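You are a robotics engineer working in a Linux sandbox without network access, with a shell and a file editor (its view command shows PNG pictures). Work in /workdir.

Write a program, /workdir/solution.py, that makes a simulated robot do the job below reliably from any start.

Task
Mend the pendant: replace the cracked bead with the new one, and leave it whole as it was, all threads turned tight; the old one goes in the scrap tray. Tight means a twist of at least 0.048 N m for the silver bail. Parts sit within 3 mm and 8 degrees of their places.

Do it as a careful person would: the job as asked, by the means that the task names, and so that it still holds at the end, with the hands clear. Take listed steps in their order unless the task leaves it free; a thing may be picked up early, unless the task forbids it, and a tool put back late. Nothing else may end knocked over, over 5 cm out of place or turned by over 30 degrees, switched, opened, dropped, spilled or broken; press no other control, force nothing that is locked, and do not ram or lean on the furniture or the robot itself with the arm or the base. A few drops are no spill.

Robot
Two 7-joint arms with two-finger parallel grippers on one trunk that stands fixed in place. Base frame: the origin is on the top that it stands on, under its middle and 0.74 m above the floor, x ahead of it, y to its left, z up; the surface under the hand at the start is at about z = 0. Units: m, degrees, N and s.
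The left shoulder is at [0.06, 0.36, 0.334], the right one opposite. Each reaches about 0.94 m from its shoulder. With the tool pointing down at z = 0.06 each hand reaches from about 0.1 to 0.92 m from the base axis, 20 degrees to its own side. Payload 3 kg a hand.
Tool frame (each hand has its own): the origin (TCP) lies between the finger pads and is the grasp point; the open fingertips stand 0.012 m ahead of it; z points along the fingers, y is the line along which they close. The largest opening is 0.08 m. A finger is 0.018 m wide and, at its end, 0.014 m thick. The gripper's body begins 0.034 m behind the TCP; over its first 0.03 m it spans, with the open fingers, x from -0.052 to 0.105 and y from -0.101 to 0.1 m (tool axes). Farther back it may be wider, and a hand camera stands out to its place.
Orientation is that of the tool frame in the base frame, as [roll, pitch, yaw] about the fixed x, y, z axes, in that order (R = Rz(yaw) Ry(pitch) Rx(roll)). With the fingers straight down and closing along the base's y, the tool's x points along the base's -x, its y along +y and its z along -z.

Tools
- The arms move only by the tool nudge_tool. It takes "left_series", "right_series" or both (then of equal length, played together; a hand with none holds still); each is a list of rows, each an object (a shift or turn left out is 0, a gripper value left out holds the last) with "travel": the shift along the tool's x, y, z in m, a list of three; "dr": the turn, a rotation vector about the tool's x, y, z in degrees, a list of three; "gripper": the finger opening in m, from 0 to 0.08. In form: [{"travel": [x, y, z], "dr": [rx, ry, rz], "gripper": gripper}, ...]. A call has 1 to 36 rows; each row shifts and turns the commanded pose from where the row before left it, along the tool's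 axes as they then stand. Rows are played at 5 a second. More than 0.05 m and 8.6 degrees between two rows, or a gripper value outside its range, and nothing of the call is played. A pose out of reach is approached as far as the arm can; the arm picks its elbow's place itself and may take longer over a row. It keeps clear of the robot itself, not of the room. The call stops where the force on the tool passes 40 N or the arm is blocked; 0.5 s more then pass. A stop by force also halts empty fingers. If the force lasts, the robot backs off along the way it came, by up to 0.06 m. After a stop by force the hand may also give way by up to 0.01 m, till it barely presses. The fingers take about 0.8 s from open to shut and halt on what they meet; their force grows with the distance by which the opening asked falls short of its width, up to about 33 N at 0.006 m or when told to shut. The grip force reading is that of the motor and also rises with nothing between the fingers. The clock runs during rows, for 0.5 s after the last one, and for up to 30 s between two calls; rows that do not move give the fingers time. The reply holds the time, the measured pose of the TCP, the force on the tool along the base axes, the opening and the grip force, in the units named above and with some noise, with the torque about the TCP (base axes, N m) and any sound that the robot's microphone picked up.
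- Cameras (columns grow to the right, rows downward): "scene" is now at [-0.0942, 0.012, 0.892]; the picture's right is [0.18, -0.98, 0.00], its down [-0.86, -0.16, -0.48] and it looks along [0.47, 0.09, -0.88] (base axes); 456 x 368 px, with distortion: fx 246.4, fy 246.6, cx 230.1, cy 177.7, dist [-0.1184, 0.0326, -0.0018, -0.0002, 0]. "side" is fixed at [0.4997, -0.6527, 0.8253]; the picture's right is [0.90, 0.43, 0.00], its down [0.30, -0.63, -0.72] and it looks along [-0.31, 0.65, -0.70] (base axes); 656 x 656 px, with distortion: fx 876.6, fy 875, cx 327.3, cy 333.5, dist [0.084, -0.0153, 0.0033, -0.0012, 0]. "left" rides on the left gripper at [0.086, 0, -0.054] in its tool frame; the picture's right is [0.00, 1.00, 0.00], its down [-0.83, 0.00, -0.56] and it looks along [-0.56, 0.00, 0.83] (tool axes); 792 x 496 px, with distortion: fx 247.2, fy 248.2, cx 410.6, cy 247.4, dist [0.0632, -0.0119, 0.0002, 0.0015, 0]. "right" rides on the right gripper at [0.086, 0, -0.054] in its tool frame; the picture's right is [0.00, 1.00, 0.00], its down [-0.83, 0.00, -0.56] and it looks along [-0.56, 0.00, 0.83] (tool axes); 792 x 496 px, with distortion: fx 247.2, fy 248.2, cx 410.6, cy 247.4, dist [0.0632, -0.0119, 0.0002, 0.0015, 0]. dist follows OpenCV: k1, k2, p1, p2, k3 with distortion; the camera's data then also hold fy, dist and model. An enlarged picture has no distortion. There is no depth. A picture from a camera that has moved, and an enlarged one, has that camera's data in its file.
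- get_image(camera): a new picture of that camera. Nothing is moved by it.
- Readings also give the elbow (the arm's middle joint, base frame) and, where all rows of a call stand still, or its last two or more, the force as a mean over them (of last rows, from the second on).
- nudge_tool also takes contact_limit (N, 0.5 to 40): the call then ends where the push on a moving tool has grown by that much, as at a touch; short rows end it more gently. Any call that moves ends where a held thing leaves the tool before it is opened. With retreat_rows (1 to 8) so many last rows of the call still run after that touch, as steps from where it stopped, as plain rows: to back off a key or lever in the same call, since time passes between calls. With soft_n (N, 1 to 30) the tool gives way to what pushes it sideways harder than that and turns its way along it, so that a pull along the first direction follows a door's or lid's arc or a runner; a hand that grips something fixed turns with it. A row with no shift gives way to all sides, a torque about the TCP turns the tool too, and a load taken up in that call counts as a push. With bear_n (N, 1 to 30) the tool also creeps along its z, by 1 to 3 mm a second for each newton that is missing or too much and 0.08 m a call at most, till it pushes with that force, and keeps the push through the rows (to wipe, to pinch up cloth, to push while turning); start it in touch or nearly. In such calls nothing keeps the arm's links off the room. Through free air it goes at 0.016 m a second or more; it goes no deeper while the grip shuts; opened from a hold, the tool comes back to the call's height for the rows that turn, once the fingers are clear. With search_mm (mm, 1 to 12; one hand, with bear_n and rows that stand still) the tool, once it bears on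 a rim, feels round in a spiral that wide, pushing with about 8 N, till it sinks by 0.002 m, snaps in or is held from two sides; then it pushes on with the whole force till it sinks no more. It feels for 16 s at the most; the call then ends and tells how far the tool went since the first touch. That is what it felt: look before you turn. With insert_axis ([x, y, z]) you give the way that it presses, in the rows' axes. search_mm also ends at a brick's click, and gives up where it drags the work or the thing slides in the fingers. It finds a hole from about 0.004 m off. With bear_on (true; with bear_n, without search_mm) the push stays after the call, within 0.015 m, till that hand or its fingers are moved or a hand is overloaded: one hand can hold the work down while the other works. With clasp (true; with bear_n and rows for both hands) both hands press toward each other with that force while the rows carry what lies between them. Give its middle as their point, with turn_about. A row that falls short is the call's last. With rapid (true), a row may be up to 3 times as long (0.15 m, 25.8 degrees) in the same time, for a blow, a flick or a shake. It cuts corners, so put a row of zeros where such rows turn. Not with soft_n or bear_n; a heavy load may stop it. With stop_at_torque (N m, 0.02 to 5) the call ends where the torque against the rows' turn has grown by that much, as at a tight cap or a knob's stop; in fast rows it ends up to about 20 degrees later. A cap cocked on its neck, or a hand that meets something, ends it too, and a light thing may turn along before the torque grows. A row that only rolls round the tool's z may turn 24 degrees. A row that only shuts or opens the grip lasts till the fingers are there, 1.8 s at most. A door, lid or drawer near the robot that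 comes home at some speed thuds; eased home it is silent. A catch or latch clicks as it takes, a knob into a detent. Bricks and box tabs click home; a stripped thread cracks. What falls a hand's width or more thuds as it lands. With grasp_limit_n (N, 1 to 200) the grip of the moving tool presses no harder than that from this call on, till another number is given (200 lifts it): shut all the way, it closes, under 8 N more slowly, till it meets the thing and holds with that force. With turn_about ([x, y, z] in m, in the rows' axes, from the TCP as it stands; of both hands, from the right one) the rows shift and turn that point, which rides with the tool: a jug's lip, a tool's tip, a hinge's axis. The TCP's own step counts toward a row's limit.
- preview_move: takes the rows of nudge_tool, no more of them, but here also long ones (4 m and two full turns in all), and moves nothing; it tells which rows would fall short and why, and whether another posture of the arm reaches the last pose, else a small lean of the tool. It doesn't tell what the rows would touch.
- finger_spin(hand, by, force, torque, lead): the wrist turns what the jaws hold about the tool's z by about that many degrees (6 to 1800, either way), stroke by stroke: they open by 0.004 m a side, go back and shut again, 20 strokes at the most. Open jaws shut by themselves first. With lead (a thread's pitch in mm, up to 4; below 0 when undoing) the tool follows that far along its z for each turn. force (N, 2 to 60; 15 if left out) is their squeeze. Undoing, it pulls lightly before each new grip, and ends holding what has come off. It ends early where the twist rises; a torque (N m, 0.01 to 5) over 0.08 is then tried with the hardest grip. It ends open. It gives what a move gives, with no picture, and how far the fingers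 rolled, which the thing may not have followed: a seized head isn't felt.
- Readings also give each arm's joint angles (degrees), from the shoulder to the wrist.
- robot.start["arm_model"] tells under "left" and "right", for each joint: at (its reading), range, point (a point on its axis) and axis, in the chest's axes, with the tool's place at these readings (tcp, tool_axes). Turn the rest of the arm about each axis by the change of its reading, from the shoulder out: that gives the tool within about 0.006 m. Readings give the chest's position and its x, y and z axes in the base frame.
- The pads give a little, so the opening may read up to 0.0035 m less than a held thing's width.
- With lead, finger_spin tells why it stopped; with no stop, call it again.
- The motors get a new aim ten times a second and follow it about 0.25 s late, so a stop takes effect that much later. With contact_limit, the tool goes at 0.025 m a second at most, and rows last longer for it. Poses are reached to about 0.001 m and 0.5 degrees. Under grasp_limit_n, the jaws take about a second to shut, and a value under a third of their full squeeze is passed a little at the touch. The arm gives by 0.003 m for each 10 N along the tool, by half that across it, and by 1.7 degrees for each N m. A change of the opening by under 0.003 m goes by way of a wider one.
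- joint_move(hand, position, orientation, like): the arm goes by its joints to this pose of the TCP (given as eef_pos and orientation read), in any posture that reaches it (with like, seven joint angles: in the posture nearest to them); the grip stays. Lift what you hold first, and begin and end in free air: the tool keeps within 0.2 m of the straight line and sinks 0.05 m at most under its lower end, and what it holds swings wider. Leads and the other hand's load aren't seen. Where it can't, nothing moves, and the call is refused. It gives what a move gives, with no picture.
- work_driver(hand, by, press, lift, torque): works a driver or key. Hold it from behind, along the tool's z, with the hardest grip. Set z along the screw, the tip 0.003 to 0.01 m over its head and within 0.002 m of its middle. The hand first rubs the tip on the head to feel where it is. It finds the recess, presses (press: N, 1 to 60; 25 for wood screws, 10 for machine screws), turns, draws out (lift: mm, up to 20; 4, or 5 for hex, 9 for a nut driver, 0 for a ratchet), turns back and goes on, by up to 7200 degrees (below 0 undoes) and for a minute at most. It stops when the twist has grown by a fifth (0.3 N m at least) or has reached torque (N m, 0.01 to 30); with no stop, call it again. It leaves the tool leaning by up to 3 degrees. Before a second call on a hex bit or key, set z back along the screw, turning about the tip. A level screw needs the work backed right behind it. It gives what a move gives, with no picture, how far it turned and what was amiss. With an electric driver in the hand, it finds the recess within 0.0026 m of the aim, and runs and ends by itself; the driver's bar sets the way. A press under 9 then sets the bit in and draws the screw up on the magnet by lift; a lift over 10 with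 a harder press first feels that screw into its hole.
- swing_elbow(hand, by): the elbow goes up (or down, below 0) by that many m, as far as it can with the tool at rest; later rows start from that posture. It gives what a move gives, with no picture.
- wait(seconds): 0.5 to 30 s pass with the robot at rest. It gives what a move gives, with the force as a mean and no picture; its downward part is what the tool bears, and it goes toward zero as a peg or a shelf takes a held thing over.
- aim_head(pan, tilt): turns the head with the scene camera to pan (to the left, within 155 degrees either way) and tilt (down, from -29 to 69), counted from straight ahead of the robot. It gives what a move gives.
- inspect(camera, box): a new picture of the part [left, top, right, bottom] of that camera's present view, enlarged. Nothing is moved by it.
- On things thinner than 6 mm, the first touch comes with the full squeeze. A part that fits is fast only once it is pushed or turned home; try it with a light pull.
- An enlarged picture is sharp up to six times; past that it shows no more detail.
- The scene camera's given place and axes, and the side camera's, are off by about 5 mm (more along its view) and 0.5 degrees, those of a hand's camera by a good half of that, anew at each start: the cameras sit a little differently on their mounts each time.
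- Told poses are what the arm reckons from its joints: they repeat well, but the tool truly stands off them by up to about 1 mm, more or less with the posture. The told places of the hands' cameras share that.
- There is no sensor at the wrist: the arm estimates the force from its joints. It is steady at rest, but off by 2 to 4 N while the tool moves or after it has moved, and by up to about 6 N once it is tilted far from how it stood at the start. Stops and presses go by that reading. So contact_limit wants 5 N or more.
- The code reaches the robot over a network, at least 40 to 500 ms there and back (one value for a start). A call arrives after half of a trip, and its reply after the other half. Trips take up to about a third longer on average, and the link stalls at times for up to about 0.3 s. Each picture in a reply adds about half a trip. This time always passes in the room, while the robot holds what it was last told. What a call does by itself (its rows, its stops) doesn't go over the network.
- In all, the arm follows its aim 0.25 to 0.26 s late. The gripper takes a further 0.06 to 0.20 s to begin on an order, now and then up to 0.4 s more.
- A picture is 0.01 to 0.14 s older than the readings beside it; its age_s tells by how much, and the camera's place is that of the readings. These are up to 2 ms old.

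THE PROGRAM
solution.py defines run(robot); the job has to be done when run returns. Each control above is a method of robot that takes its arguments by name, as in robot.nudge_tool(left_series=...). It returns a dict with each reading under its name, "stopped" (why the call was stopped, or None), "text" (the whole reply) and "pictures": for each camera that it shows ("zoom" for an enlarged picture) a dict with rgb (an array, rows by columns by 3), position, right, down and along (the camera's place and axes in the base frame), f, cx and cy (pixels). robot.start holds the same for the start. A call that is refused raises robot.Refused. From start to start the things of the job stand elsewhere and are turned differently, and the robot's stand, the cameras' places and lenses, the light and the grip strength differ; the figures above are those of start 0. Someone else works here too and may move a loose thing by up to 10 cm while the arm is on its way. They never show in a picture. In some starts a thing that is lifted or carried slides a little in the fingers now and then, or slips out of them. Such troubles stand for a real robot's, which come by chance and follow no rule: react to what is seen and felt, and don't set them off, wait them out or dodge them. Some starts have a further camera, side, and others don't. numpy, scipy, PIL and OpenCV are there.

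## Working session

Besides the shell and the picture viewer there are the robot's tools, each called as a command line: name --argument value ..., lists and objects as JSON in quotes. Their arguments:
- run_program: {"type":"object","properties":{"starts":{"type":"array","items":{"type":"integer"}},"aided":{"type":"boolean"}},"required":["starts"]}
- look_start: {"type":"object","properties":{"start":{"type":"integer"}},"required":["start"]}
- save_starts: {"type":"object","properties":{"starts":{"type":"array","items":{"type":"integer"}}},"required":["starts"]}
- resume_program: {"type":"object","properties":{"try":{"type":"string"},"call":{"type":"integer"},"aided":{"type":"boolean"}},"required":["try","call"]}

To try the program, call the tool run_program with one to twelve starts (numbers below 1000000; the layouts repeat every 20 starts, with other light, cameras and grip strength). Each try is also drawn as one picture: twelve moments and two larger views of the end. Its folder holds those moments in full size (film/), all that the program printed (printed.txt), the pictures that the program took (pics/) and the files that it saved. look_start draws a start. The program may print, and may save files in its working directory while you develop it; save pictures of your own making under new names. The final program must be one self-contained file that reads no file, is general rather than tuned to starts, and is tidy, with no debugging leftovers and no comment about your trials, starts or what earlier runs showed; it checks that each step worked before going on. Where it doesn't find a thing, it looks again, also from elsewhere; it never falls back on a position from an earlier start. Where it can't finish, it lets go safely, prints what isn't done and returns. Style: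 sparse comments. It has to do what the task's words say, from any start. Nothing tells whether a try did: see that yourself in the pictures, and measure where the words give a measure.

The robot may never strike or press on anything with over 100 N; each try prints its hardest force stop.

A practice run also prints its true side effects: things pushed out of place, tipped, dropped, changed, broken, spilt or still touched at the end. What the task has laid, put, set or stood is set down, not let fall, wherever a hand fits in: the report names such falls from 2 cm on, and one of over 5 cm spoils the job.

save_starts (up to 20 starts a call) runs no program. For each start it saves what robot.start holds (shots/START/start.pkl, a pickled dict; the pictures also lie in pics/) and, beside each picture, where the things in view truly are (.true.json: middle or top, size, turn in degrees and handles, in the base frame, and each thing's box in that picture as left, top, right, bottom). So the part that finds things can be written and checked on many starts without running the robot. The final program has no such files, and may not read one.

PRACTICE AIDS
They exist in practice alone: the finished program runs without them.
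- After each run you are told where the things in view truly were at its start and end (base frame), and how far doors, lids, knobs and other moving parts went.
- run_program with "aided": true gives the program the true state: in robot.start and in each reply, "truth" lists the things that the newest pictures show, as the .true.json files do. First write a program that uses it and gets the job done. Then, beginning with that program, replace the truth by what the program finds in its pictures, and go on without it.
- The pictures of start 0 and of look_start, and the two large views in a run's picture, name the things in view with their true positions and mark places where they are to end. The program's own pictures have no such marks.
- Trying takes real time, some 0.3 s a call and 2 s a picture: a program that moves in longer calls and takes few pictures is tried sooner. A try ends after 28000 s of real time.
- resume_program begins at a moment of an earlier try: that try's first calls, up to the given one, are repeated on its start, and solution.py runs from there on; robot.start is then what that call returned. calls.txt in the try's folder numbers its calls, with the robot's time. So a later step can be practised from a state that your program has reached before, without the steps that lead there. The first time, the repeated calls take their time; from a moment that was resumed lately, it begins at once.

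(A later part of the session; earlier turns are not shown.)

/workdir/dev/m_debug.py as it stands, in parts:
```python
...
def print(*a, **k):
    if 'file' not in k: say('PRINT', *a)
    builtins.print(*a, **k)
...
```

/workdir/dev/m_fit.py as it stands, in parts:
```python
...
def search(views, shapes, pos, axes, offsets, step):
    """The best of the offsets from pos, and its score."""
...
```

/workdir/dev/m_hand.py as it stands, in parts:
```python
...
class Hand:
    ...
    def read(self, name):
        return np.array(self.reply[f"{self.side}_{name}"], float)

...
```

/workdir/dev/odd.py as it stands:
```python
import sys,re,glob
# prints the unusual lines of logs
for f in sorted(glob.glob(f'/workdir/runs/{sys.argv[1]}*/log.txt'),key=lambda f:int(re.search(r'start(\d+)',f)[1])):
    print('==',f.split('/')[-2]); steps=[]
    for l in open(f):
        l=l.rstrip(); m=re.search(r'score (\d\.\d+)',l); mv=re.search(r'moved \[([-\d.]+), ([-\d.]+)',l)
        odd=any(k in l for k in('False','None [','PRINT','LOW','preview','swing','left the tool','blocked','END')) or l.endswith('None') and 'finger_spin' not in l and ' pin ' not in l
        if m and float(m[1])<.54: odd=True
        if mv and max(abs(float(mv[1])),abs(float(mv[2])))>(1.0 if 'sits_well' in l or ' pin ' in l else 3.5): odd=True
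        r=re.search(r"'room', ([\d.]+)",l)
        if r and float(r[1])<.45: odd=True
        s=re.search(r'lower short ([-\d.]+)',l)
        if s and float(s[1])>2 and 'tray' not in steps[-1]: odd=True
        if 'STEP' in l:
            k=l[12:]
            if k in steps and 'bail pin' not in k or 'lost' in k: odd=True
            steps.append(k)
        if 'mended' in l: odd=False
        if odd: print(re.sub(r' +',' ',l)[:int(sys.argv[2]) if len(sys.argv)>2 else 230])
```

run_program --starts '[24,27,28,29,30,36,22,25,32,34,37,38]' --aided true

```text
start 24: the program ran to its end; ended at 806 s after 344 calls; force stops 0; side effects: none; picture: runs/021_start24/film.png
truly, at the start (base frame, m): white bead middle [0.21, -0.02, 0.065], turned -90.0 degrees; purple bead middle [0.21, -0.02, 0.076], turned -90.0 degrees; new bead middle [0.113, -0.012, 0.016], turned 137.0 degrees; amber bead middle [0.21, -0.02, 0.105], turned -90.0 degrees; black bead middle [0.21, -0.02, 0.117], turned -90.0 degrees; pink bead middle [0.21, -0.02, 0.128], turned -90.0 degrees; silver bail middle [0.21, -0.02, 0.145], turned -90.0 degrees; cracked bead middle [0.21, -0.02, 0.091], turned -90.0 degrees; scrap tray top [0.298, -0.145, 0.011], turned 102.0 degrees; pendant leaflet middle [0.512, -0.021, 0.133], turned -80.0 degrees; purple cloth middle [0.377, -0.474, 0.0], its own corners [[0.249, -0.343, 0.001], [0.244, -0.592, 0.001], [0.497, -0.599, 0.001], [0.501, -0.35, 0.002]], 100% lying open; scrap tray middle [0.298, -0.145, 0.016], turned -78.0 degrees
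truly, at the end (base frame, m): white bead middle [0.21, -0.02, 0.065], turned -90.0 degrees; purple bead middle [0.21, -0.02, 0.076], turned -90.0 degrees; new bead middle [0.21, -0.02, 0.091], turned 60.0 degrees; amber bead middle [0.211, -0.02, 0.105], turned -57.0 degrees; black bead middle [0.21, -0.02, 0.117], turned -97.0 degrees; pink bead middle [0.21, -0.02, 0.128], turned -87.0 degrees; silver bail middle [0.21, -0.02, 0.145], turned -90.0 degrees; cracked bead middle [0.309, -0.15, 0.017], turned -110.0 degrees; scrap tray top [0.299, -0.145, 0.011], turned 101.0 degrees; purple cloth middle [0.377, -0.474, 0.0], its own corners [[0.249, -0.343, 0.001], [0.244, -0.592, 0.001], [0.497, -0.599, 0.001], [0.501, -0.35, 0.002]], 100% lying open
The pendant is mended.
sim 806.3

start 27: the program ran to its end; ended at 634 s after 220 calls; force stops 0; side effects: none; picture: runs/021_start27/film.png
truly, at the start (base frame, m): white bead middle [0.21, -0.02, 0.065], turned -90.0 degrees; purple bead middle [0.21, -0.02, 0.076], turned -90.0 degrees; new bead middle [0.127, -0.083, 0.016], turned 21.0 degrees; amber bead middle [0.21, -0.02, 0.105], turned -90.0 degrees; black bead middle [0.21, -0.02, 0.117], turned -90.0 degrees; pink bead middle [0.21, -0.02, 0.128], turned -90.0 degrees; silver bail middle [0.21, -0.02, 0.145], turned -90.0 degrees; cracked bead middle [0.21, -0.02, 0.091], turned -90.0 degrees; scrap tray top [0.294, -0.126, 0.011], turned 97.0 degrees; pendant leaflet middle [0.509, 0.084, 0.133], turned -107.0 degrees; scrap tray middle [0.295, -0.126, 0.016], turned -83.0 degrees; purple cloth middle [0.377, -0.474, 0.0], its own corners [[0.249, -0.343, 0.001], [0.244, -0.592, 0.001], [0.497, -0.599, 0.001], [0.501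, -0.35, 0.002]], 100% lying open
truly, at the end (base frame, m): white bead middle [0.21, -0.02, 0.065], turned -90.0 degrees; purple bead middle [0.21, -0.02, 0.076], turned -90.0 degrees; new bead middle [0.21, -0.02, 0.091], turned 4.0 degrees; amber bead middle [0.209, -0.02, 0.105], turned -50.0 degrees; black bead middle [0.209, -0.019, 0.117], turned -88.0 degrees; pink bead middle [0.21, -0.019, 0.128], turned -88.0 degrees; silver bail middle [0.21, -0.02, 0.145], turned -95.0 degrees; cracked bead middle [0.307, -0.131, 0.017], turned -104.0 degrees; scrap tray top [0.295, -0.126, 0.011], turned 97.0 degrees; pendant leaflet middle [0.509, 0.084, 0.133], turned -107.0 degrees; purple cloth middle [0.377, -0.474, 0.0], its own corners [[0.249, -0.343, 0.001], [0.244, -0.592, 0.001], [0.497, -0.599, 0.001], [0.501, -0.35, 0.002]], 100% lying open
The pendant is mended.
sim 633.4

start 28: the program ran to its end; ended at 1299 s after 381 calls; force stops 0; side effects: none; picture: runs/021_start28/film.png
truly, at the start (base frame, m): white bead middle [0.21, 0.08, 0.065], turned -90.0 degrees; purple bead middle [0.21, 0.08, 0.076], turned -90.0 degrees; new bead middle [0.282, -0.036, 0.016], turned 92.0 degrees; amber bead middle [0.21, 0.08, 0.105], turned -90.0 degrees; black bead middle [0.21, 0.08, 0.117], turned -90.0 degrees; pink bead middle [0.21, 0.08, 0.128], turned -90.0 degrees; silver bail middle [0.21, 0.08, 0.145], turned -90.0 degrees; cracked bead middle [0.21, 0.08, 0.091], turned -90.0 degrees; scrap tray top [0.225, 0.22, 0.012], turned 90.0 degrees; pendant leaflet middle [0.479, 0.083, 0.133], turned -107.0 degrees; scrap tray middle [0.225, 0.22, 0.017], turned -90.0 degrees
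truly, at the end (base frame, m): white bead middle [0.21, 0.08, 0.065], turned -93.0 degrees; purple bead middle [0.21, 0.08, 0.076], turned -93.0 degrees; new bead middle [0.21, 0.08, 0.091], turned 85.0 degrees; amber bead middle [0.21, 0.08, 0.105], turned 177.0 degrees; black bead middle [0.21, 0.08, 0.117], turned -94.0 degrees; pink bead middle [0.21, 0.08, 0.128], turned -94.0 degrees; silver bail middle [0.21, 0.08, 0.145], turned -90.0 degrees; cracked bead middle [0.228, 0.22, 0.02], turned -108.0 degrees; scrap tray top [0.225, 0.22, 0.012], turned 90.0 degrees; pendant leaflet middle [0.479, 0.083, 0.133], turned -107.0 degrees; purple cloth middle [0.377, -0.374, 0.0], its own corners [[0.249, -0.243, 0.001], [0.244, -0.492, 0.001], [0.497, -0.499, 0.001], [0.501, -0.25, 0.002]], 100% lying open
The pendant is mended.
sim 1298.5

start 29: the program ran to its end; ended at 1003 s after 316 calls; force stops 0; side effects: none; picture: runs/021_start29/film.png
truly, at the start (base frame, m): white bead middle [0.21, -0.02, 0.065], turned -90.0 degrees; purple bead middle [0.21, -0.02, 0.076], turned -90.0 degrees; new bead middle [0.319, -0.193, 0.008], turned -164.0 degrees; amber bead middle [0.21, -0.02, 0.105], turned -90.0 degrees; black bead middle [0.21, -0.02, 0.117], turned -90.0 degrees; pink bead middle [0.21, -0.02, 0.128], turned -90.0 degrees; silver bail middle [0.21, -0.02, 0.145], turned -90.0 degrees; cracked bead middle [0.21, -0.02, 0.091], turned -90.0 degrees; scrap tray top [0.225, 0.12, 0.012], turned 90.0 degrees; pendant leaflet middle [0.513, -0.017, 0.133], turned -87.0 degrees; purple cloth middle [0.377, -0.474, 0.0], its own corners [[0.249, -0.343, 0.001], [0.244, -0.592, 0.001], [0.497, -0.599, 0.001], [0.501,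 -0.35, 0.002]], 100% lying open; scrap tray middle [0.225, 0.12, 0.017], turned -90.0 degrees; pendant vice middle [0.21, -0.02, 0.074], turned -90.0 degrees
truly, at the end (base frame, m): white bead middle [0.211, -0.02, 0.065], turned -90.0 degrees; purple bead middle [0.211, -0.02, 0.076], turned -90.0 degrees; new bead middle [0.211, -0.02, 0.091], turned -160.0 degrees; amber bead middle [0.211, -0.021, 0.105], turned -89.0 degrees; black bead middle [0.211, -0.02, 0.117], turned -88.0 degrees; pink bead middle [0.211, -0.02, 0.128], turned -90.0 degrees; silver bail middle [0.211, -0.02, 0.145], turned -93.0 degrees; cracked bead middle [0.228, 0.116, 0.02], turned -121.0 degrees; scrap tray top [0.225, 0.12, 0.012], turned 90.0 degrees; purple cloth middle [0.377, -0.474, 0.0], its own corners [[0.249, -0.343, 0.001], [0.244, -0.592, 0.001], [0.497, -0.599, 0.001], [0.501, -0.35, 0.002]], 100% lying open
The pendant is mended.
sim 1002.8

start 30: the program ran to its end; ended at 968 s after 335 calls; force stops 0; side effects: none; picture: runs/021_start30/film.png
truly, at the start (base frame, m): white bead middle [0.21, 0.08, 0.065], turned -90.0 degrees; purple bead middle [0.21, 0.08, 0.076], turned -90.0 degrees; new bead middle [0.149, -0.115, 0.016], turned 45.0 degrees; amber bead middle [0.21, 0.08, 0.105], turned -90.0 degrees; black bead middle [0.21, 0.08, 0.117], turned -90.0 degrees; pink bead middle [0.21, 0.08, 0.128], turned -90.0 degrees; silver bail middle [0.21, 0.08, 0.145], turned -90.0 degrees; cracked bead middle [0.21, 0.08, 0.091], turned -90.0 degrees; scrap tray top [0.225, 0.22, 0.012], turned 90.0 degrees; pendant leaflet middle [0.495, 0.21, 0.133], turned -100.0 degrees
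truly, at the end (base frame, m): white bead middle [0.21, 0.08, 0.065], turned -90.0 degrees; purple bead middle [0.21, 0.08, 0.076], turned -90.0 degrees; new bead middle [0.21, 0.08, 0.091], turned -108.0 degrees; amber bead middle [0.21, 0.08, 0.105], turned -92.0 degrees; black bead middle [0.21, 0.08, 0.117], turned -92.0 degrees; pink bead middle [0.21, 0.08, 0.128], turned -99.0 degrees; silver bail middle [0.21, 0.08, 0.145], turned -91.0 degrees; cracked bead middle [0.232, 0.22, 0.02], turned -109.0 degrees; scrap tray top [0.225, 0.22, 0.012], turned 90.0 degrees; pendant leaflet middle [0.495, 0.21, 0.133], turned -100.0 degrees; purple cloth middle [0.377, -0.374, 0.0], its own corners [[0.249, -0.243, 0.001], [0.244, -0.492, 0.001], [0.497, -0.499, 0.001], [0.501, -0.25, 0.002]], 100% lying open
The pendant is mended.
sim 967.7

start 36: the program ran to its end; ended at 657 s after 242 calls; force stops 0; side effects: none; picture: runs/021_start36/film.png
truly, at the start (base frame, m): purple bead middle [0.21, -0.02, 0.076], turned -90.0 degrees; new bead middle [0.123, -0.039, 0.016], turned -178.0 degrees; amber bead middle [0.21, -0.02, 0.105], turned -90.0 degrees; black bead middle [0.21, -0.02, 0.117], turned -90.0 degrees; silver bail middle [0.21, -0.02, 0.145], turned -90.0 degrees; cracked bead middle [0.21, -0.02, 0.091], turned -90.0 degrees; scrap tray top [0.225, 0.12, 0.012], turned 90.0 degrees; pendant leaflet middle [0.512, -0.034, 0.133], turned -82.0 degrees
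truly, at the end (base frame, m): purple bead middle [0.21, -0.02, 0.076], turned -90.0 degrees; new bead middle [0.209, -0.02, 0.091], turned 36.0 degrees; amber bead middle [0.21, -0.019, 0.105], turned -93.0 degrees; black bead middle [0.209, -0.02, 0.117], turned -93.0 degrees; pink bead middle [0.209, -0.019, 0.128], turned -93.0 degrees; silver bail middle [0.21, -0.02, 0.145], turned -93.0 degrees; cracked bead middle [0.227, 0.125, 0.02], turned -59.0 degrees; scrap tray top [0.225, 0.12, 0.012], turned 90.0 degrees; purple cloth middle [0.377, -0.474, 0.0], its own corners [[0.249, -0.343, 0.001], [0.244, -0.592, 0.001], [0.497, -0.599, 0.001], [0.501, -0.35, 0.002]], 100% lying open
The pendant is mended.
sim 656.7

start 22: the program ran to its end; ended at 1298 s after 405 calls; force stops 0; side effects: none; picture: runs/021_start22/film.png
truly, at the start (base frame, m): white bead middle [0.21, -0.07, 0.065], turned -90.0 degrees; purple bead middle [0.21, -0.07, 0.076], turned -90.0 degrees; new bead middle [0.243, -0.232, 0.016], turned 60.0 degrees; amber bead middle [0.21, -0.07, 0.105], turned -90.0 degrees; black bead middle [0.21, -0.07, 0.117], turned -90.0 degrees; pink bead middle [0.21, -0.07, 0.128], turned -90.0 degrees; silver bail middle [0.21, -0.07, 0.145], turned -90.0 degrees; cracked bead middle [0.21, -0.07, 0.091], turned -90.0 degrees; scrap tray top [0.225, 0.07, 0.012], turned 90.0 degrees; pendant leaflet middle [0.495, 0.064, 0.133], turned -91.0 degrees; purple cloth middle [0.377, -0.523, 0.0], its own corners [[0.249, -0.393, 0.001], [0.245, -0.642, 0.001], [0.497, -0.649, 0.001], [0.501, -0.4, 0.002]], 100% lying open
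truly, at the end (base frame, m): white bead middle [0.207, -0.069, 0.065], turned -103.0 degrees; purple bead middle [0.207, -0.069, 0.076], turned -103.0 degrees; new bead middle [0.207, -0.069, 0.091], turned 53.0 degrees; amber bead middle [0.207, -0.069, 0.105], turned -102.0 degrees; black bead middle [0.207, -0.069, 0.117], turned -99.0 degrees; pink bead middle [0.207, -0.069, 0.128], turned -99.0 degrees; silver bail middle [0.207, -0.069, 0.145], turned -93.0 degrees; cracked bead middle [0.231, 0.07, 0.02], turned -72.0 degrees; scrap tray top [0.225, 0.07, 0.012], turned 90.0 degrees; pendant leaflet middle [0.495, 0.064, 0.133], turned -91.0 degrees
The pendant is mended.
sim 1298.3

start 25: the program ran to its end; ended at 733 s after 280 calls; force stops 0; side effects: none; picture: runs/021_start25/film.png
truly, at the start (base frame, m): white bead middle [0.21, -0.02, 0.065], turned -90.0 degrees; purple bead middle [0.21, -0.02, 0.076], turned -90.0 degrees; new bead middle [0.164, -0.212, 0.016], turned -7.0 degrees; amber bead middle [0.21, -0.02, 0.105], turned -90.0 degrees; black bead middle [0.21, -0.02, 0.117], turned -90.0 degrees; pink bead middle [0.21, -0.02, 0.128], turned -90.0 degrees; silver bail middle [0.21, -0.02, 0.145], turned -90.0 degrees; cracked bead middle [0.21, -0.02, 0.091], turned -90.0 degrees; scrap tray top [0.225, 0.12, 0.012], turned 90.0 degrees; pendant leaflet middle [0.496, -0.109, 0.133], turned -82.0 degrees
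truly, at the end (base frame, m): white bead middle [0.21, -0.02, 0.065], turned -90.0 degrees; purple bead middle [0.21, -0.02, 0.076], turned -90.0 degrees; new bead middle [0.211, -0.02, 0.091], turned 42.0 degrees; amber bead middle [0.21, -0.02, 0.105], turned -88.0 degrees; black bead middle [0.21, -0.019, 0.117], turned -89.0 degrees; pink bead middle [0.21, -0.02, 0.128], turned -89.0 degrees; silver bail middle [0.21, -0.02, 0.145], turned -93.0 degrees; cracked bead middle [0.231, 0.116, 0.02], turned -121.0 degrees; scrap tray top [0.225, 0.12, 0.012], turned 90.0 degrees; pendant leaflet middle [0.496, -0.109, 0.133], turned -82.0 degrees; purple cloth middle [0.377, -0.474, 0.0], its own corners [[0.249, -0.343, 0.001], [0.244, -0.592, 0.001], [0.497, -0.599, 0.001], [0.501, -0.35, 0.002]], 100% lying open
The pendant is mended.
sim 733.0

start 32: the program ran to its end; ended at 1023 s after 311 calls; force stops 0; side effects: none; picture: runs/021_start32/film.png
truly, at the start (base frame, m): white bead middle [0.21, -0.02, 0.065], turned -90.0 degrees; purple bead middle [0.21, -0.02, 0.076], turned -90.0 degrees; new bead middle [0.286, -0.004, 0.016], turned -77.0 degrees; amber bead middle [0.21, -0.02, 0.105], turned -90.0 degrees; black bead middle [0.21, -0.02, 0.117], turned -90.0 degrees; pink bead middle [0.21, -0.02, 0.128], turned -90.0 degrees; silver bail middle [0.21, -0.02, 0.145], turned -90.0 degrees; cracked bead middle [0.21, -0.02, 0.091], turned -90.0 degrees; scrap tray top [0.225, 0.12, 0.012], turned 90.0 degrees; pendant leaflet middle [0.504, -0.013, 0.133], turned -74.0 degrees; purple cloth middle [0.377, -0.473, 0.0], its own corners [[0.249, -0.343, 0.001], [0.245, -0.592, 0.001], [0.497, -0.599, 0.001],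 [0.501, -0.35, 0.002]], 100% lying open
truly, at the end (base frame, m): white bead middle [0.21, -0.019, 0.065], turned -91.0 degrees; purple bead middle [0.21, -0.019, 0.076], turned -91.0 degrees; new bead middle [0.21, -0.019, 0.091], turned -103.0 degrees; amber bead middle [0.21, -0.019, 0.105], turned -93.0 degrees; black bead middle [0.21, -0.019, 0.117], turned -92.0 degrees; pink bead middle [0.21, -0.019, 0.128], turned -157.0 degrees; silver bail middle [0.21, -0.019, 0.145], turned -91.0 degrees; cracked bead middle [0.23, 0.125, 0.02], turned -60.0 degrees; scrap tray top [0.225, 0.12, 0.012], turned 90.0 degrees; purple cloth middle [0.377, -0.473, 0.0], its own corners [[0.249, -0.343, 0.001], [0.245, -0.592, 0.001], [0.497, -0.599, 0.001], [0.501, -0.35, 0.002]], 100% lying open
The pendant is mended.
sim 1022.7

start 34: the program ran to its end; ended at 582 s after 223 calls; force stops 0; side effects: none; picture: runs/021_start34/film.png
truly, at the start (base frame, m): white bead middle [0.21, -0.02, 0.065], turned -90.0 degrees; purple bead middle [0.21, -0.02, 0.076], turned -90.0 degrees; new bead middle [0.256, -0.116, 0.016], turned -45.0 degrees; amber bead middle [0.21, -0.02, 0.105], turned -90.0 degrees; black bead middle [0.21, -0.02, 0.117], turned -90.0 degrees; pink bead middle [0.21, -0.02, 0.128], turned -90.0 degrees; silver bail middle [0.21, -0.02, 0.145], turned -90.0 degrees; cracked bead middle [0.21, -0.02, 0.091], turned -90.0 degrees; scrap tray top [0.225, 0.12, 0.012], turned 90.0 degrees; pendant leaflet middle [0.501, -0.007, 0.133], turned -108.0 degrees; purple cloth middle [0.377, -0.474, 0.0], its own corners [[0.249, -0.343, 0.001], [0.244, -0.592, 0.001], [0.497, -0.599, 0.001], [0.501, -0.35, 0.002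]], 100% lying open
truly, at the end (base frame, m): white bead middle [0.211, -0.02, 0.065], turned -91.0 degrees; purple bead middle [0.211, -0.02, 0.076], turned -91.0 degrees; new bead middle [0.211, -0.02, 0.091], turned -92.0 degrees; amber bead middle [0.211, -0.02, 0.105], turned -92.0 degrees; black bead middle [0.211, -0.02, 0.117], turned -94.0 degrees; pink bead middle [0.211, -0.02, 0.128], turned -94.0 degrees; silver bail middle [0.211, -0.02, 0.145], turned -86.0 degrees; cracked bead middle [0.23, 0.122, 0.02], turned -67.0 degrees; scrap tray top [0.225, 0.12, 0.012], turned 90.0 degrees; purple cloth middle [0.377, -0.474, 0.0], its own corners [[0.249, -0.343, 0.001], [0.244, -0.592, 0.001], [0.497, -0.599, 0.001], [0.501, -0.35, 0.002]], 100% lying open
The pendant is mended.
sim 582.2

start 37: the program ran to its end; ended at 532 s after 220 calls; force stops 0; side effects: none; picture: runs/021_start37/film.png
truly, at the start (base frame, m): white bead middle [0.21, -0.02, 0.065], turned -90.0 degrees; purple bead middle [0.21, -0.02, 0.076], turned -90.0 degrees; new bead middle [0.217, -0.101, 0.016], turned 100.0 degrees; amber bead middle [0.21, -0.02, 0.105], turned -90.0 degrees; black bead middle [0.21, -0.02, 0.117], turned -90.0 degrees; pink bead middle [0.21, -0.02, 0.128], turned -90.0 degrees; silver bail middle [0.21, -0.02, 0.145], turned -90.0 degrees; cracked bead middle [0.21, -0.02, 0.091], turned -90.0 degrees; scrap tray top [0.225, 0.12, 0.012], turned 90.0 degrees; pendant leaflet middle [0.5, 0.006, 0.133], turned -76.0 degrees; purple cloth middle [0.377, -0.474, 0.0], its own corners [[0.249, -0.343, 0.001], [0.244, -0.592, 0.001], [0.497, -0.599, 0.001], [0.501, -0.35, 0.002]], 100% lying open
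truly, at the end (base frame, m): white bead middle [0.21, -0.02, 0.065], turned -90.0 degrees; purple bead middle [0.21, -0.02, 0.076], turned -90.0 degrees; new bead middle [0.21, -0.02, 0.091], turned 131.0 degrees; amber bead middle [0.211, -0.02, 0.105], turned -96.0 degrees; black bead middle [0.211, -0.02, 0.117], turned -89.0 degrees; pink bead middle [0.211, -0.02, 0.128], turned 1.0 degrees; silver bail middle [0.21, -0.02, 0.145], turned -93.0 degrees; cracked bead middle [0.229, 0.116, 0.02], turned -120.0 degrees; scrap tray top [0.225, 0.12, 0.012], turned 90.0 degrees; purple cloth middle [0.377, -0.474, 0.0], its own corners [[0.249, -0.343, 0.001], [0.244, -0.592, 0.001], [0.497, -0.599, 0.001], [0.501, -0.35, 0.002]], 100% lying open
The pendant is mended.
sim 532.0

start 38: the program ran to its end; ended at 873 s after 308 calls; force stops 0; side effects: none; picture: runs/021_start38/film.png
truly, at the start (base frame, m): white bead middle [0.21, -0.02, 0.065], turned -90.0 degrees; purple bead middle [0.21, -0.02, 0.076], turned -90.0 degrees; new bead middle [0.253, -0.167, 0.016], turned -152.0 degrees; amber bead middle [0.21, -0.02, 0.105], turned -90.0 degrees; black bead middle [0.21, -0.02, 0.117], turned -90.0 degrees; pink bead middle [0.21, -0.02, 0.128], turned -90.0 degrees; silver bail middle [0.21, -0.02, 0.145], turned -90.0 degrees; cracked bead middle [0.21, -0.02, 0.091], turned -90.0 degrees; scrap tray top [0.225, 0.12, 0.012], turned 90.0 degrees; pendant leaflet middle [0.481, 0.06, 0.133], turned -81.0 degrees; purple cloth middle [0.377, -0.474, 0.0], its own corners [[0.249, -0.343, 0.001], [0.244, -0.592, 0.001], [0.497, -0.599, 0.001], [0.501, -0.35, 0.002]], 100% lying open
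truly, at the end (base frame, m): white bead middle [0.21, -0.02, 0.065], turned -90.0 degrees; purple bead middle [0.21, -0.02, 0.076], turned -90.0 degrees; new bead middle [0.21, -0.02, 0.091], turned -162.0 degrees; amber bead middle [0.21, -0.02, 0.105], turned -122.0 degrees; black bead middle [0.21, -0.02, 0.117], turned -88.0 degrees; pink bead middle [0.21, -0.02, 0.128], turned -88.0 degrees; silver bail middle [0.21, -0.02, 0.145], turned -92.0 degrees; cracked bead middle [0.231, 0.117, 0.02], turned -118.0 degrees; scrap tray top [0.225, 0.12, 0.012], turned 90.0 degrees; pendant leaflet middle [0.481, 0.06, 0.133], turned -81.0 degrees; purple cloth middle [0.377, -0.474, 0.0], its own corners [[0.249, -0.343, 0.001], [0.244, -0.592, 0.001], [0.497, -0.599, 0.001], [0.501, -0.35, 0.002]], 100% lying open
amber bead: the left hand stopped in row 8 (left hand): the held thing left the tool; the commanded pose is now the measured one
The pendant is mended.
sim 872.5
```

```bash
cd /workdir; cat > dev/bail.py <<'E'
import sys,re,glob
for f in sorted(glob.glob(f'/workdir/runs/{sys.argv[1]}*/log.txt')):
    L=open(f).read().split('\n'); i=next((i for i,l in enumerate(L) if 'bail loose -> tight' in l),None)
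    if i is None: continue
    o=[f.split('/')[-2][4:]]; o.append('r0 '+re.search(r'ring (\S+)',next(l for l in L if '  bail ' in l))[1])
    for l in L[i:]:
        ty=re.search(r'tilt \d+ yaw (\S+)',l)
        if 'bail tight -> loose' in l: o.append('\n     REDO')
        elif 'measure bail' in l: o.append(f"m({float(ty[1]):.0f}/{l.split('ring')[1].strip()})")
        elif '  pin ' in l: o.append('hy'+l.split()[2])
        elif 'sits_well' in l: o.append(f"{'put' if 'True' in l else 'SLID'}({float(ty[1]):.0f})")
        elif 'lower short' in l and o[-1][:3] in('put','low'): o.append('low'+l.split()[3])
        elif 'finger_spin' in l:
            r=float(re.search(r'rolled (\S+)',l)[1]); o.append(f"[{r:.0f}{'!' if 'rose' in l else ''}]")
        elif '  sight' in l: t=ty[1] if ty else '?'
        elif '  bail ' in l:
            s=f"{float(t):.0f}/v{l.split('vice yaw')[1].strip()[:-2]}"
            if o[-1]!=s: o.append(s)
    print(' '.join(o))
E
python dev/bail.py 021
```

```text
start22 r0 -90.1 m(-54/-49.9) hy-58 put(-94) low0.9 [720] -94/v-90 [707!] -104/v-98 [11!] -104/v-98 
     REDO -104/v-98 [-920] 77/v-98 [-590] m(-106/-106.0) m(-106/-104.7) hy-17 put(-91) low1.2 [720] -89/v-98 [707!] -94/v-100 [2!] -96/v-102 
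     REDO -96/v-102 [-920] 112/v-102 [-580] m(-71/-70.2) m(-71/-69.4) hy-30 put(-92) low1.3 [720] -101/v-102 [712!] -93/v-102 [4!] -93/v-102
start24 r0 -89.7 m(-86/-86.8) hy4 put(-89) low0.8 [720] -90/v-90 [598] 36/v-90 [115!] -90/v-90 [2!] -90/v-90
start25 r0 -90.8 m(-48/-48.5) put(-92) low0.8 [720] -94/v-90 [660] -26/v-90 [65!] -93/v-90 [2!] -93/v-90
start27 r0 -89.6 m(-96/-95.5) hy13 put(-94) low0.8 [720] -95/v-90 [707!] -95/v-90
start28 r0 -89.4 m(166/172.3) hy121 put(-95) low1.1 [720] -95/v-90 [713!] -96/v-90 
     REDO -96/v-90 [-1010] -163/v-90 [-600] m(-158/-157.1) m(-158/-156.9) hy90 put(-90) low1.3 [720] -90/v-90 [568] 60/v-90 [150!] -94/v-93 [2!] -94/v-93 
     REDO -94/v-93 [-1010] -163/v-93 [-600] m(-158/-158.8) m(-158/-158.0) hy92 put(-89) low1.0 [720] -87/v-93 [712!] -90/v-92
start29 r0 -90.2 m(-43/-42.5) hy-64 put(-91) low1.7 low1.6 [720] -98/v-90 [706!] -96/v-90 
     REDO -96/v-90 [-950] 106/v-90 [-590] m(-79/-77.9) m(-79/-78.0) hy-29 put(-92) low1.9 low1.9 [720] -99/v-90 [539] 84/v-90 [166!] -93/v-90 [2!] -93/v-90
start30 r0 -89.7 m(166/166.5) hy157 put(85) low1.0 [720] 85/v-89 [712!] 84/v-89 
     REDO 84/v-89 [-1010] 18/v-89 [-600] m(22/22.8) m(22/20.0) hy18 put(-89) low1.1 [720] -91/v-89 [640] -12/v-89 [83!] -91/v-89 [0!] -91/v-89
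start32 r0 -89.9 m(151/150.7) hy11 put(-95) low1.2 [720] -97/v-90 [711!] -97/v-90 
     REDO -97/v-90 [-960] 147/v-90 [-600] m(-129/-128.7) m(-129/-129.6) hy17 put(-90) low1.2 [720] -91/v-90 [711!] -91/v-91
start34 r0 -90.4 m(-146/-152.8) hy61 put(-84) low2.3 low2.2 [720] -82/v-90 [711!] -86/v-91
start36 r0 -89.5 m(153/152.4) hy10 put(-89) low0.5 [720] -97/v-90 [733!] -93/v-90 [2!] -93/v-90
start37 r0 -90.5 m(-43/-42.4) hy-56 put(-91) low1.0 [720] -91/v-90 [706!] -93/v-90
start38 r0 -89.8 m(-72/-70.2) put(-99) low1.6 low1.5 [720] -97/v-90 [706!] -100/v-90 
     REDO -100/v-90 [-950] 107/v-90 [-590] m(-98/-97.3) m(-98/-97.1) hy-18 put(-90) low1.5 [720] -90/v-90 [706!] -92/v-90
```

```bash
cd /workdir/dev; sed -i "s/        if 'mended' in l: odd=False/        if 'mended' in l or 'END' in l or 'STEP bail' in l or 'swing' in l or 'LOW ELBOW' in l and ' 0.2' in l.split('] [')[-1][6:12]: odd=False\n        if 'SOUND' in l: odd=True/" odd.py; python odd.py 021 175
```

```text
== 021_start22
== 021_start24
 9.3 measure new bead True fit [ 0.1117 -0.0137 0.0160] score 0.82 moved [4.3, -0.1, 0.0] n=1 up [0.0, 0.0, 1.0] [[-0.89, -0.28, 0.35], 1.0] true [0.113, -0.012, 0.016] tilt 0
 251.2 lower short 2.1 [0.2652 0.0447 0.0231] [-0.7, 2.3, -0.8]
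 287.8 choose left None
 296.9 choose right (array([ 0.1149, -0.0113, 0.0250]), 37, 10, 'room', 0.1)
 324.9 STEP new bead loose -> pin
 339.8 measure new bead False fit [0.2173 0.0646 0.0190] score 0.07 moved [-1.5, 2.4, 0.0] n=19 up [-0.93, -0.36, 0.0] [] true [0.224, 0.126, 0.016] tilt 0 yaw -135.0 ring -0.
 345.4 STEP new bead loose -> pin
 360.1 STEP new bead held -> pin
 375.2 STEP new bead loose -> pin
 392.4 STEP new bead held -> pin
 487.2 sits_well False fit [ 0.2062 -0.0189 0.1582] score 0.68 moved [-2.8, 0.7, -0.0] n=1 up [0.0, -0.0, 1.0] [-0.0001 -0.0000 0.0096] true [0.21, -0.02, 0.156] tilt 0 yaw -8
 496.5 lower short 2.3 [ 0.2044 -0.1353 0.0244] [0.0, 1.7, -1.2]
 499.3 STEP pink bead loose -> pin
 512.7 STEP pink bead held -> pin
 526.2 sits_well False fit [ 0.2061 -0.0185 0.1578] score 0.68 moved [-3.3, 0.8, -0.0] n=1 up [0.0, -0.0, 1.0] [-0.0003 -0.0000 0.0097] true [0.21, -0.019, 0.156] tilt 0 yaw -
 535.2 lower short 4.1 [ 0.2051 -0.1349 0.0263] [0.0, 1.3, 1.2]
 538.0 STEP pink bead loose -> pin
 551.3 STEP pink bead held -> pin
== 021_start25
 344.2 STEP new bead loose -> pin
 362.9 STEP new bead held -> pin
== 021_start27
 11.4 measure new bead True fit [ 0.1272 -0.0829 0.0160] score 0.79 moved [4.7, 0.3, 0.0] n=1 up [0.0, -0.0, 1.0] [[-0.74, -0.28, 0.41], 0.9] true [0.127, -0.083, 0.016] tilt 
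== 021_start28
 10.0 measure new bead True fit [ 0.2810 -0.0360 0.0160] score 0.76 moved [4.2, -1.2, 0.0] n=1 up [0.0, -0.0, 1.0] [[-0.89, -0.27, 0.4], 1.1] true [0.282, -0.036, 0.016] tilt 
== 021_start29
 10.1 measure new bead True fit [ 0.3197 -0.1929 0.0080] score 0.72 moved [3.9, 0.4, 0.0] n=1 up [0.0, 0.0, 1.0] [[-0.98, -0.28, 0.23], 1.2] true [0.319, -0.193, 0.008] tilt 1
 324.7 lower short 18.2 [ 0.2107 -0.0198 0.1257] [-3.1, -0.3, -0.5]
== 021_start30
 236.2 preview right hand would fall short: row 9 (row 9: the arm would meet the robot's body; short by 0.084 m and 0.0 degrees; another posture of the arm reaches the last po
 292.1 choose right (array([0.1145, 0.0599, 0.0245]), 8, 20, 'room', 0.31)
 305.7 STEP new bead loose -> pin
 305.7 choose right (array([0.1151, 0.0601, 0.0250]), 75, 0, 'room', 0.39)
 321.4 STEP new bead held -> pin
== 021_start32
 11.0 measure new bead True fit [ 0.2870 -0.0050 0.0160] score 0.73 moved [4.1, -0.5, 0.0] n=1 up [0.0, -0.0, 1.0] [[-0.94, -0.25, 0.45], 1.4] true [0.286, -0.004, 0.016] tilt
 415.9 measure pink bead False fit [ 0.2680 -0.0864 0.0150] score 0.10 moved [3.3, 5.1, -0.0] n=19 up [1.0, 0.02, 0.0] [] true [0.201, -0.115, 0.013] tilt 0 yaw -1.0 ring 0.0
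 423.2 STEP pink bead loose -> pin
 456.6 STEP pink bead loose -> pin
 476.1 STEP pink bead held -> pin
== 021_start34
 376.3 lower short 26.5 [ 0.2099 -0.0205 0.1520] [0.2, -1.1, 0.7]
 434.7 lower short 2.3 [ 0.2096 -0.0205 0.1505] [0.2, -2.4, 3.3]
 435.8 lower short 2.2 [ 0.2097 -0.0204 0.1504] [-1.9, -3.2, 3.0]
== 021_start36
 9.7 measure new bead True fit [ 0.1240 -0.0392 0.0160] score 0.81 moved [4.6, 0.1, -0.0] n=1 up [-0.0, 0.0, 1.0] [[-0.94, -0.28, 0.16], 1.0] true [0.123, -0.039, 0.016] tilt 
 238.9 pin 15 fit [ 0.2105 -0.0202 0.1397] score 0.51 moved [0.1, -0.2, -0.0] n=1 up [0.0, 0.0, 1.0] [0.21, -0.02, 0.074]
 267.1 pin 15 fit [ 0.2104 -0.0200 0.1397] score 0.53 moved [-0.2, 0.2, -0.0] n=1 up [0.0, 0.0, 1.0] [0.21, -0.02, 0.074]
 294.7 choose right (array([ 0.1240, -0.0392, 0.0250]), 161, 0, 'room', 0.4)
 415.6 pin 15 fit [ 0.2105 -0.0203 0.1397] score 0.51 moved [-0.0, 0.1, -0.0] n=1 up [0.0, 0.0, 1.0] [0.21, -0.02, 0.074]
== 021_start37
 9.3 measure new bead True fit [ 0.2179 -0.1015 0.0160] score 0.76 moved [-4.4, 4.4, 0.0] n=1 up [0.0, -0.0, 1.0] [[-1.02, -0.27, 0.25], 1.4] true [0.217, -0.101, 0.016] tilt 
== 021_start38
 231.4 nudge_tool {} [0.2103, -0.0191, 0.168] [0.1, -1.5, 0.7] w 0.0 rolled None | stopped in row 8 (left hand): the held thing left the tool; the commanded pose is now the
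 231.4 PRINT amber bead: the left hand stopped in row 8 (left hand): the held thing left the tool; the commanded pose is now the measured one
 236.1 STEP amber bead lost -> loose
 238.2 STEP amber bead pin -> loose
```

```bash
cd /workdir; for r in 010 011 012 013; do echo "== $r"; cut -c1-200 runs/${r}_start0/printed.txt | tail -n 32; done | cut -c1-170 | head -130; awk '/STEP bail held -> tight/{f=1} f' runs/021_start22/log.txt | grep -E "finger_spin|sight" | sed -E "s/'hand': '(l|r)[a-z]+', 'force': 15, //; s/moved.*up \[[^]]*\]//; s/ +/ /g" | cut -c1-170 | head -8
```

```text
== 010
open yaw -204.0 Tz 0.07 0.06 F [1.4, -1.5, 0.3] bail -84.0 vice -88.0 []
open yaw -204.0 Tz 0.06 0.04 F [1.5, -1.3, 0.1] bail -84.0 vice -88.0 []
grip yaw -203.9 Tz 0.05 0.05 F [1.4, -1.0, 0.4] bail -84.0 vice -88.0 []
turn yaw -205.6 Tz 0.02 -0.01 F [2.1, -1.1, 1.2] bail -85.0 vice -88.0 []
turn yaw -207.6 Tz 0.03 0.01 F [1.0, -2.0, 0.6] bail -87.0 vice -88.0 []
turn yaw -209.8 Tz 0.02 0.02 F [0.8, -1.0, 1.0] bail -87.0 vice -88.0 []
turn yaw -211.7 Tz 0.05 0.04 F [0.9, -1.4, 1.0] bail -87.0 vice -88.0 []
turn yaw -213.8 Tz 0.02 0.0 F [1.0, -1.2, -0.1] bail -87.0 vice -89.0 []
turn yaw -215.5 Tz 0.0 0.0 F [0.9, -1.1, -0.4] bail -87.0 vice -89.0 []
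turn yaw -217.7 Tz -0.04 -0.03 F [0.8, -2.1, -0.1] bail -87.0 vice -89.0 []
turn yaw -219.8 Tz 0.01 0.0 F [0.9, -1.3, 0.3] bail -87.0 vice -89.0 []
turn yaw -224.9 Tz 0.06 0.05 F [0.2, -0.8, 0.8] bail -87.0 vice -89.0 []
turn yaw -229.8 Tz 0.05 0.06 F [2.0, -0.6, 0.4] bail -87.0 vice -89.0 []
turn yaw -234.8 Tz 0.18 0.12 F [1.0, -1.0, 1.3] bail -87.0 vice -89.0 []
turn yaw -239.9 Tz 0.19 0.14 F [0.8, -1.1, 0.2] bail -87.0 vice -89.0 []
turn yaw -244.8 Tz 0.17 0.15 F [0.8, -1.7, 0.1] bail -87.0 vice -89.0 []
turn yaw -249.6 Tz 0.2 0.18 F [0.6, -1.3, -0.3] bail -87.0 vice -89.0 []
turn yaw -254.8 Tz 0.18 0.17 F [0.7, -1.0, -1.2] bail -87.0 vice -89.0 []
turn yaw -259.6 Tz 0.1 0.09 F [0.1, -1.7, 0.0] bail -87.0 vice -89.0 []
open yaw -260.1 Tz 0.08 0.09 F [0.0, -1.0, 0.1] bail -87.0 vice -89.0 []
== 011
open yaw -204.0 Tz 0.07 0.06 w 0.0234 0.0 bail -84.0 vice -88.0 -90.0 []
back yaw -79.9 Tz -0.06 -0.05 w 0.0234 0.0 bail -84.0 vice -88.0 -90.0 []
spin 15 0.06 yaw -85.9 Tz 0.06 0.07 w 0.023 0.0 bail -86.0 vice -88.0 -90.0 ['fingers rolled: 2.0', 'strokes: 2', 'stopped: the twist at the wrist rose to the torque aske
spin 15 0.08 yaw -88.8 Tz 0.08 0.1 w 0.023 0.0 bail -87.0 vice -88.0 -90.0 ['fingers rolled: 2.0', 'strokes: 2', 'stopped: the twist at the wrist rose to the torque asked
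spin 30 0.08 yaw -91.1 Tz 0.06 0.06 w 0.0226 0.0 bail -88.0 vice -90.0 -90.0 ['fingers rolled: 1.0', 'strokes: 2', 'stopped: the twist at the wrist rose to the torque ask
spin 15 0.1 yaw -150.9 Tz 0.14 0.15 w 0.0234 0.0 bail -91.0 vice -92.0 -90.0 ['fingers rolled: 60.0', 'strokes: 1']
spin 15 0.15 yaw -211.1 Tz 0.02 0.0 w 0.0241 0.0 bail -96.0 vice -98.0 -90.0 ['fingers rolled: 60.0', 'strokes: 1']
spin 15 0.25 yaw -271.0 Tz 0.07 0.08 w 0.0232 0.1 bail -97.0 vice -99.0 -90.0 ['fingers rolled: 60.0', 'strokes: 1']
spin 15 0.5 yaw -270.3 Tz 0.16 0.16 w 0.0234 0.1 bail -99.0 vice -100.0 -90.0 ['fingers rolled: 60.0', 'strokes: 2']
hard yaw -79.8 Tz 0.1 0.11 w 0.0141 33.0 bail -99.0 vice -100.0 -90.0 []
turn yaw -88.0 Tz 0.14 0.11 w 0.0141 33.0 bail -99.0 vice -100.0 -90.0 []
turn yaw -96.0 Tz 0.04 -0.03 w 0.0137 33.1 bail -99.0 vice -101.0 -90.0 []
turn yaw -103.8 Tz 0.27 0.17 w 0.0137 32.9 bail -101.0 vice -103.0 -90.0 []
turn yaw -111.5 Tz 0.25 0.21 w 0.0139 33.2 bail -101.0 vice -103.0 -90.0 []
open yaw -112.1 Tz 0.09 0.08 w 0.0249 0.2 bail -101.0 vice -103.0 -90.0 []
== 012
0 1 0.1 [-0.02 -0.04  0.05  0.09  0.04] mean 0.035 rest [0.05, 0.05, 0.04, 0.05] open [0.06, 0.06, 0.06, 0.06] bail -84 vice -88
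0 1 0.0 [0.14 0.14 0.06 0.14 0.16] mean 0.125 rest [0.16, 0.14, 0.16, 0.14] open [0.14, 0.14, 0.14, 0.13] bail -84 vice -88
8 1 7.6 [0.11 0.11 0.15 0.08 0.13] mean 0.118 rest [0.14, 0.13, 0.15, 0.15] open [0.1, 0.1, 0.11, 0.1] bail -84 vice -88
15 1 14.8 [0.02 0.03 0.02 0.02 0.11] mean 0.045 rest [0.06, 0.07, 0.11, 0.06] open [0.09, 0.08, 0.09, 0.09] bail -84 vice -88
0 1 0.0 [-0.02 -0.06  0.    0.01  0.04] mean -0.002 rest [0.06, 0.06, 0.07, 0.08] open [0.07, 0.07, 0.06, 0.05] bail -84 vice -88
22 1 19.3 [0.14 0.09 0.07 0.14 0.06] mean 0.090 rest [0.03, 0.04, 0.04, 0.04] open [0.02, 0.01, 0.02, 0.03] bail -85 vice -88
200 1 33.0 [ 0.06  0.   -0.02  0.04 -0.05] mean -0.008 rest [-0.16, -0.17, -0.17, -0.17] open [-0.16, -0.17, -0.18, -0.17] bail -87 vice -88
0 1 0.1 [0.15 0.17 0.16 0.12 0.15] mean 0.150 rest [0.16, 0.15, 0.14, 0.13] open [0.16, 0.15, 0.16, 0.16] bail -87 vice -88
200 1 32.8 [0.26 0.14 0.14 0.09 0.16] mean 0.133 rest [0.15, 0.14, 0.14, 0.15] open [0.15, 0.14, 0.13, 0.12] bail -87 vice -89
0 -1 0.1 [0.1  0.15 0.16] mean 0.155 rest [0.15, 0.14, 0.14, 0.13] open [0.13, 0.13, 0.13, 0.13] bail -87 vice -89
0 -1 0.1 [0.14 0.12 0.1 ] mean 0.110 rest [0.09, 0.08, 0.08, 0.08] open [0.07, 0.06, 0.06, 0.07] bail -87 vice -89
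5 -1 3.3 [0.11 0.14 0.22] mean 0.180 rest [0.22, 0.22, 0.22, 0.22] open [0.2, 0.19, 0.17, 0.18] bail -87 vice -89
8 -1 8.6 [0.2  0.23 0.22] mean 0.225 rest [0.2, 0.21, 0.21, 0.2] open [0.18, 0.18, 0.19, 0.18] bail -87 vice -89
12 -1 9.5 [0.01 0.06 0.09] mean 0.075 rest [0.09, 0.1, 0.1, 0.1] open [0.1, 0.1, 0.1, 0.11] bail -87 vice -89
15 -1 12.4 [-0.09 -0.06 -0.04] mean -0.050 rest [-0.05, -0.05, -0.07, -0.08] open [-0.06, -0.07, -0.06, -0.07] bail -87 vice -88
22 -1 18.6 [0.07 0.01 0.  ] mean 0.005 rest [0.01, 0.04, 0.05, 0.06] open [0.05, 0.06, 0.06, 0.05] bail -87 vice -88
== 013
spin -15 0.02 15 rel,vice (2.0, -90.0) ['fingers rolled: 0.0', 'strokes: 2', 'stopped: the twist at the wrist rose to ']
spin -15 0.03 15 rel,vice (2.0, -90.0) ['fingers rolled: -1.0', 'strokes: 2', 'stopped: the twist at the wrist rose to ']
spin -15 0.04 15 rel,vice (2.0, -90.0) ['fingers rolled: -1.0', 'strokes: 2', 'stopped: the twist at the wrist rose to ']
spin -15 0.05 15 rel,vice (4.0, -90.0) ['fingers rolled: -1.0', 'strokes: 2', 'stopped: the twist at the wrist rose to ']
spin -15 0.06 15 rel,vice (6.0, -90.0) ['fingers rolled: -2.0', 'strokes: 2', 'stopped: the twist at the wrist rose to ']
spin -15 0.07 15 rel,vice (10.0, -90.0) ['fingers rolled: -2.0', 'strokes: 2', 'stopped: the twist at the wrist rose to ']
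spin 60 0.06 15 rel,vice (4.0, -90.0) ['fingers rolled: 2.0', 'strokes: 2', 'stopped: the twist at the wrist rose to ']
spin -15 0.02 15 rel,vice (3.0, -90.0) ['fingers rolled: -1.0', 'strokes: 2', 'stopped: the twist at the wrist rose to ']
spin -15 0.03 15 rel,vice (3.0, -90.0) ['fingers rolled: 0.0', 'strokes: 2', 'stopped: the twist at the wrist rose to ']
spin -15 0.04 15 rel,vice (4.0, -90.0) ['fingers rolled: -1.0', 'strokes: 2', 'stopped: the twist at the wrist rose to ']
spin -15 0.05 15 rel,vice (5.0, -90.0) ['fingers rolled: -1.0', 'strokes: 2', 'stopped: the twist at the wrist rose to ']
spin -15 0.06 15 rel,vice (6.0, -90.0) ['fingers rolled: -1.0', 'strokes: 2', 'stopped: the twist at the wrist rose to ']
spin -15 0.07 15 rel,vice (10.0, -90.0) ['fingers rolled: -2.0', 'strokes: 2', 'stopped: the twist at the wrist rose to ']
spin -15 0.08 15 rel,vice (15.0, -90.0) ['fingers rolled: -15.0', 'strokes: 1']
spin 60 0.08 15 rel,vice (2.0, -92.0) ['fingers rolled: 22.0', 'strokes: 2', 'stopped: the twist at the wrist rose to ']
spin 60 0.08 15 rel,vice (0.0, -92.0) ['fingers rolled: 2.0', 'strokes: 2', 'stopped: the twist at the wrist rose to ']
spin -15 0.02 15 rel,vice (4.0, -92.0) ['fingers rolled: 0.0', 'strokes: 2', 'stopped: the twist at the wrist rose to ']
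spin -15 0.03 15 rel,vice (5.0, -92.0) ['fingers rolled: -1.0', 'strokes: 2', 'stopped: the twist at the wrist rose to ']
spin -15 0.04 15 rel,vice (5.0, -92.0) ['fingers rolled: -2.0', 'strokes: 2', 'stopped: the twist at the wrist rose to ']
spin -15 0.05 15 rel,vice (5.0, -92.0) ['fingers rolled: -2.0', 'strokes: 2', 'stopped: the twist at the wrist rose to ']
spin -15 0.06 15 rel,vice (7.0, -92.0) ['fingers rolled: -1.0', 'strokes: 2', 'stopped: the twist at the wrist rose to ']
spin 60 0.08 15 rel,vice (0.0, -93.0) ['fingers rolled: 60.0', 'strokes: 1']
spin 30 0.12 15 rel,vice (0.0, -93.0) ['fingers rolled: 30.0', 'strokes: 2']
spin -15 0.02 15 rel,vice (4.0, -93.0) ['fingers rolled: 0.0', 'strokes: 2', 'stopped: the twist at the wrist rose to ']
spin -15 0.03 15 rel,vice (5.0, -93.0) ['fingers rolled: 0.0', 'strokes: 2', 'stopped: the twist at the wrist rose to ']
spin -15 0.04 15 rel,vice (6.0, -93.0) ['fingers rolled: -1.0', 'strokes: 2', 'stopped: the twist at the wrist rose to ']
spin -15 0.05 15 rel,vice (8.0, -93.0) ['fingers rolled: -1.0', 'strokes: 2', 'stopped: the twist at the wrist rose to ']
 454.1 finger_spin {'by': 720, 'lead': 0.8, 'torque': 0.06} [0.2092, -0.0688, 0.1479] [-0.7, 0.5, 0.1] w 0.023 rolled 720.0 | None
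 465.0 sight fit [ 0.2096 -0.0693 0.1413] score 0.64 [0.209, -0.069, 0.074] true [0.209, -0.069, 0.147] tilt 0 yaw -94.0
 540.3 finger_spin {'by': 1800, 'lead': 0.8, 'torque': 0.06} [0.2093, -0.0694, 0.1461] [-1.1, 1.0, -0.3] w 0.0234 rolled 707.0 | the twist at the wrist rose to the torque
 559.0 sight fit [ 0.2086 -0.0689 0.1400] score 0.65 [0.208, -0.069, 0.074] true [0.208, -0.069, 0.145] tilt 0 yaw -104.0
 567.7 sight fit [ 0.2089 -0.0691 0.1399] score 0.66 [0.208, -0.069, 0.074] true [0.208, -0.069, 0.145] tilt 0 yaw -104.0
 583.5 finger_spin {'by': 1800, 'lead': 0.8, 'torque': 0.06} [0.2089, -0.069, 0.1483] [-1.7, 1.2, 0.3] w 0.0238 rolled 11.0 | the twist at the wrist rose to the torque as
 599.6 sight fit [ 0.2088 -0.0691 0.1400] score 0.65 [0.208, -0.069, 0.074] true [0.208, -0.069, 0.145] tilt 0 yaw -104.0
 608.1 sight fit [ 0.2086 -0.0691 0.1403] score 0.65 [0.208, -0.069, 0.074] true [0.208, -0.069, 0.145] tilt 0 yaw -104.0
```

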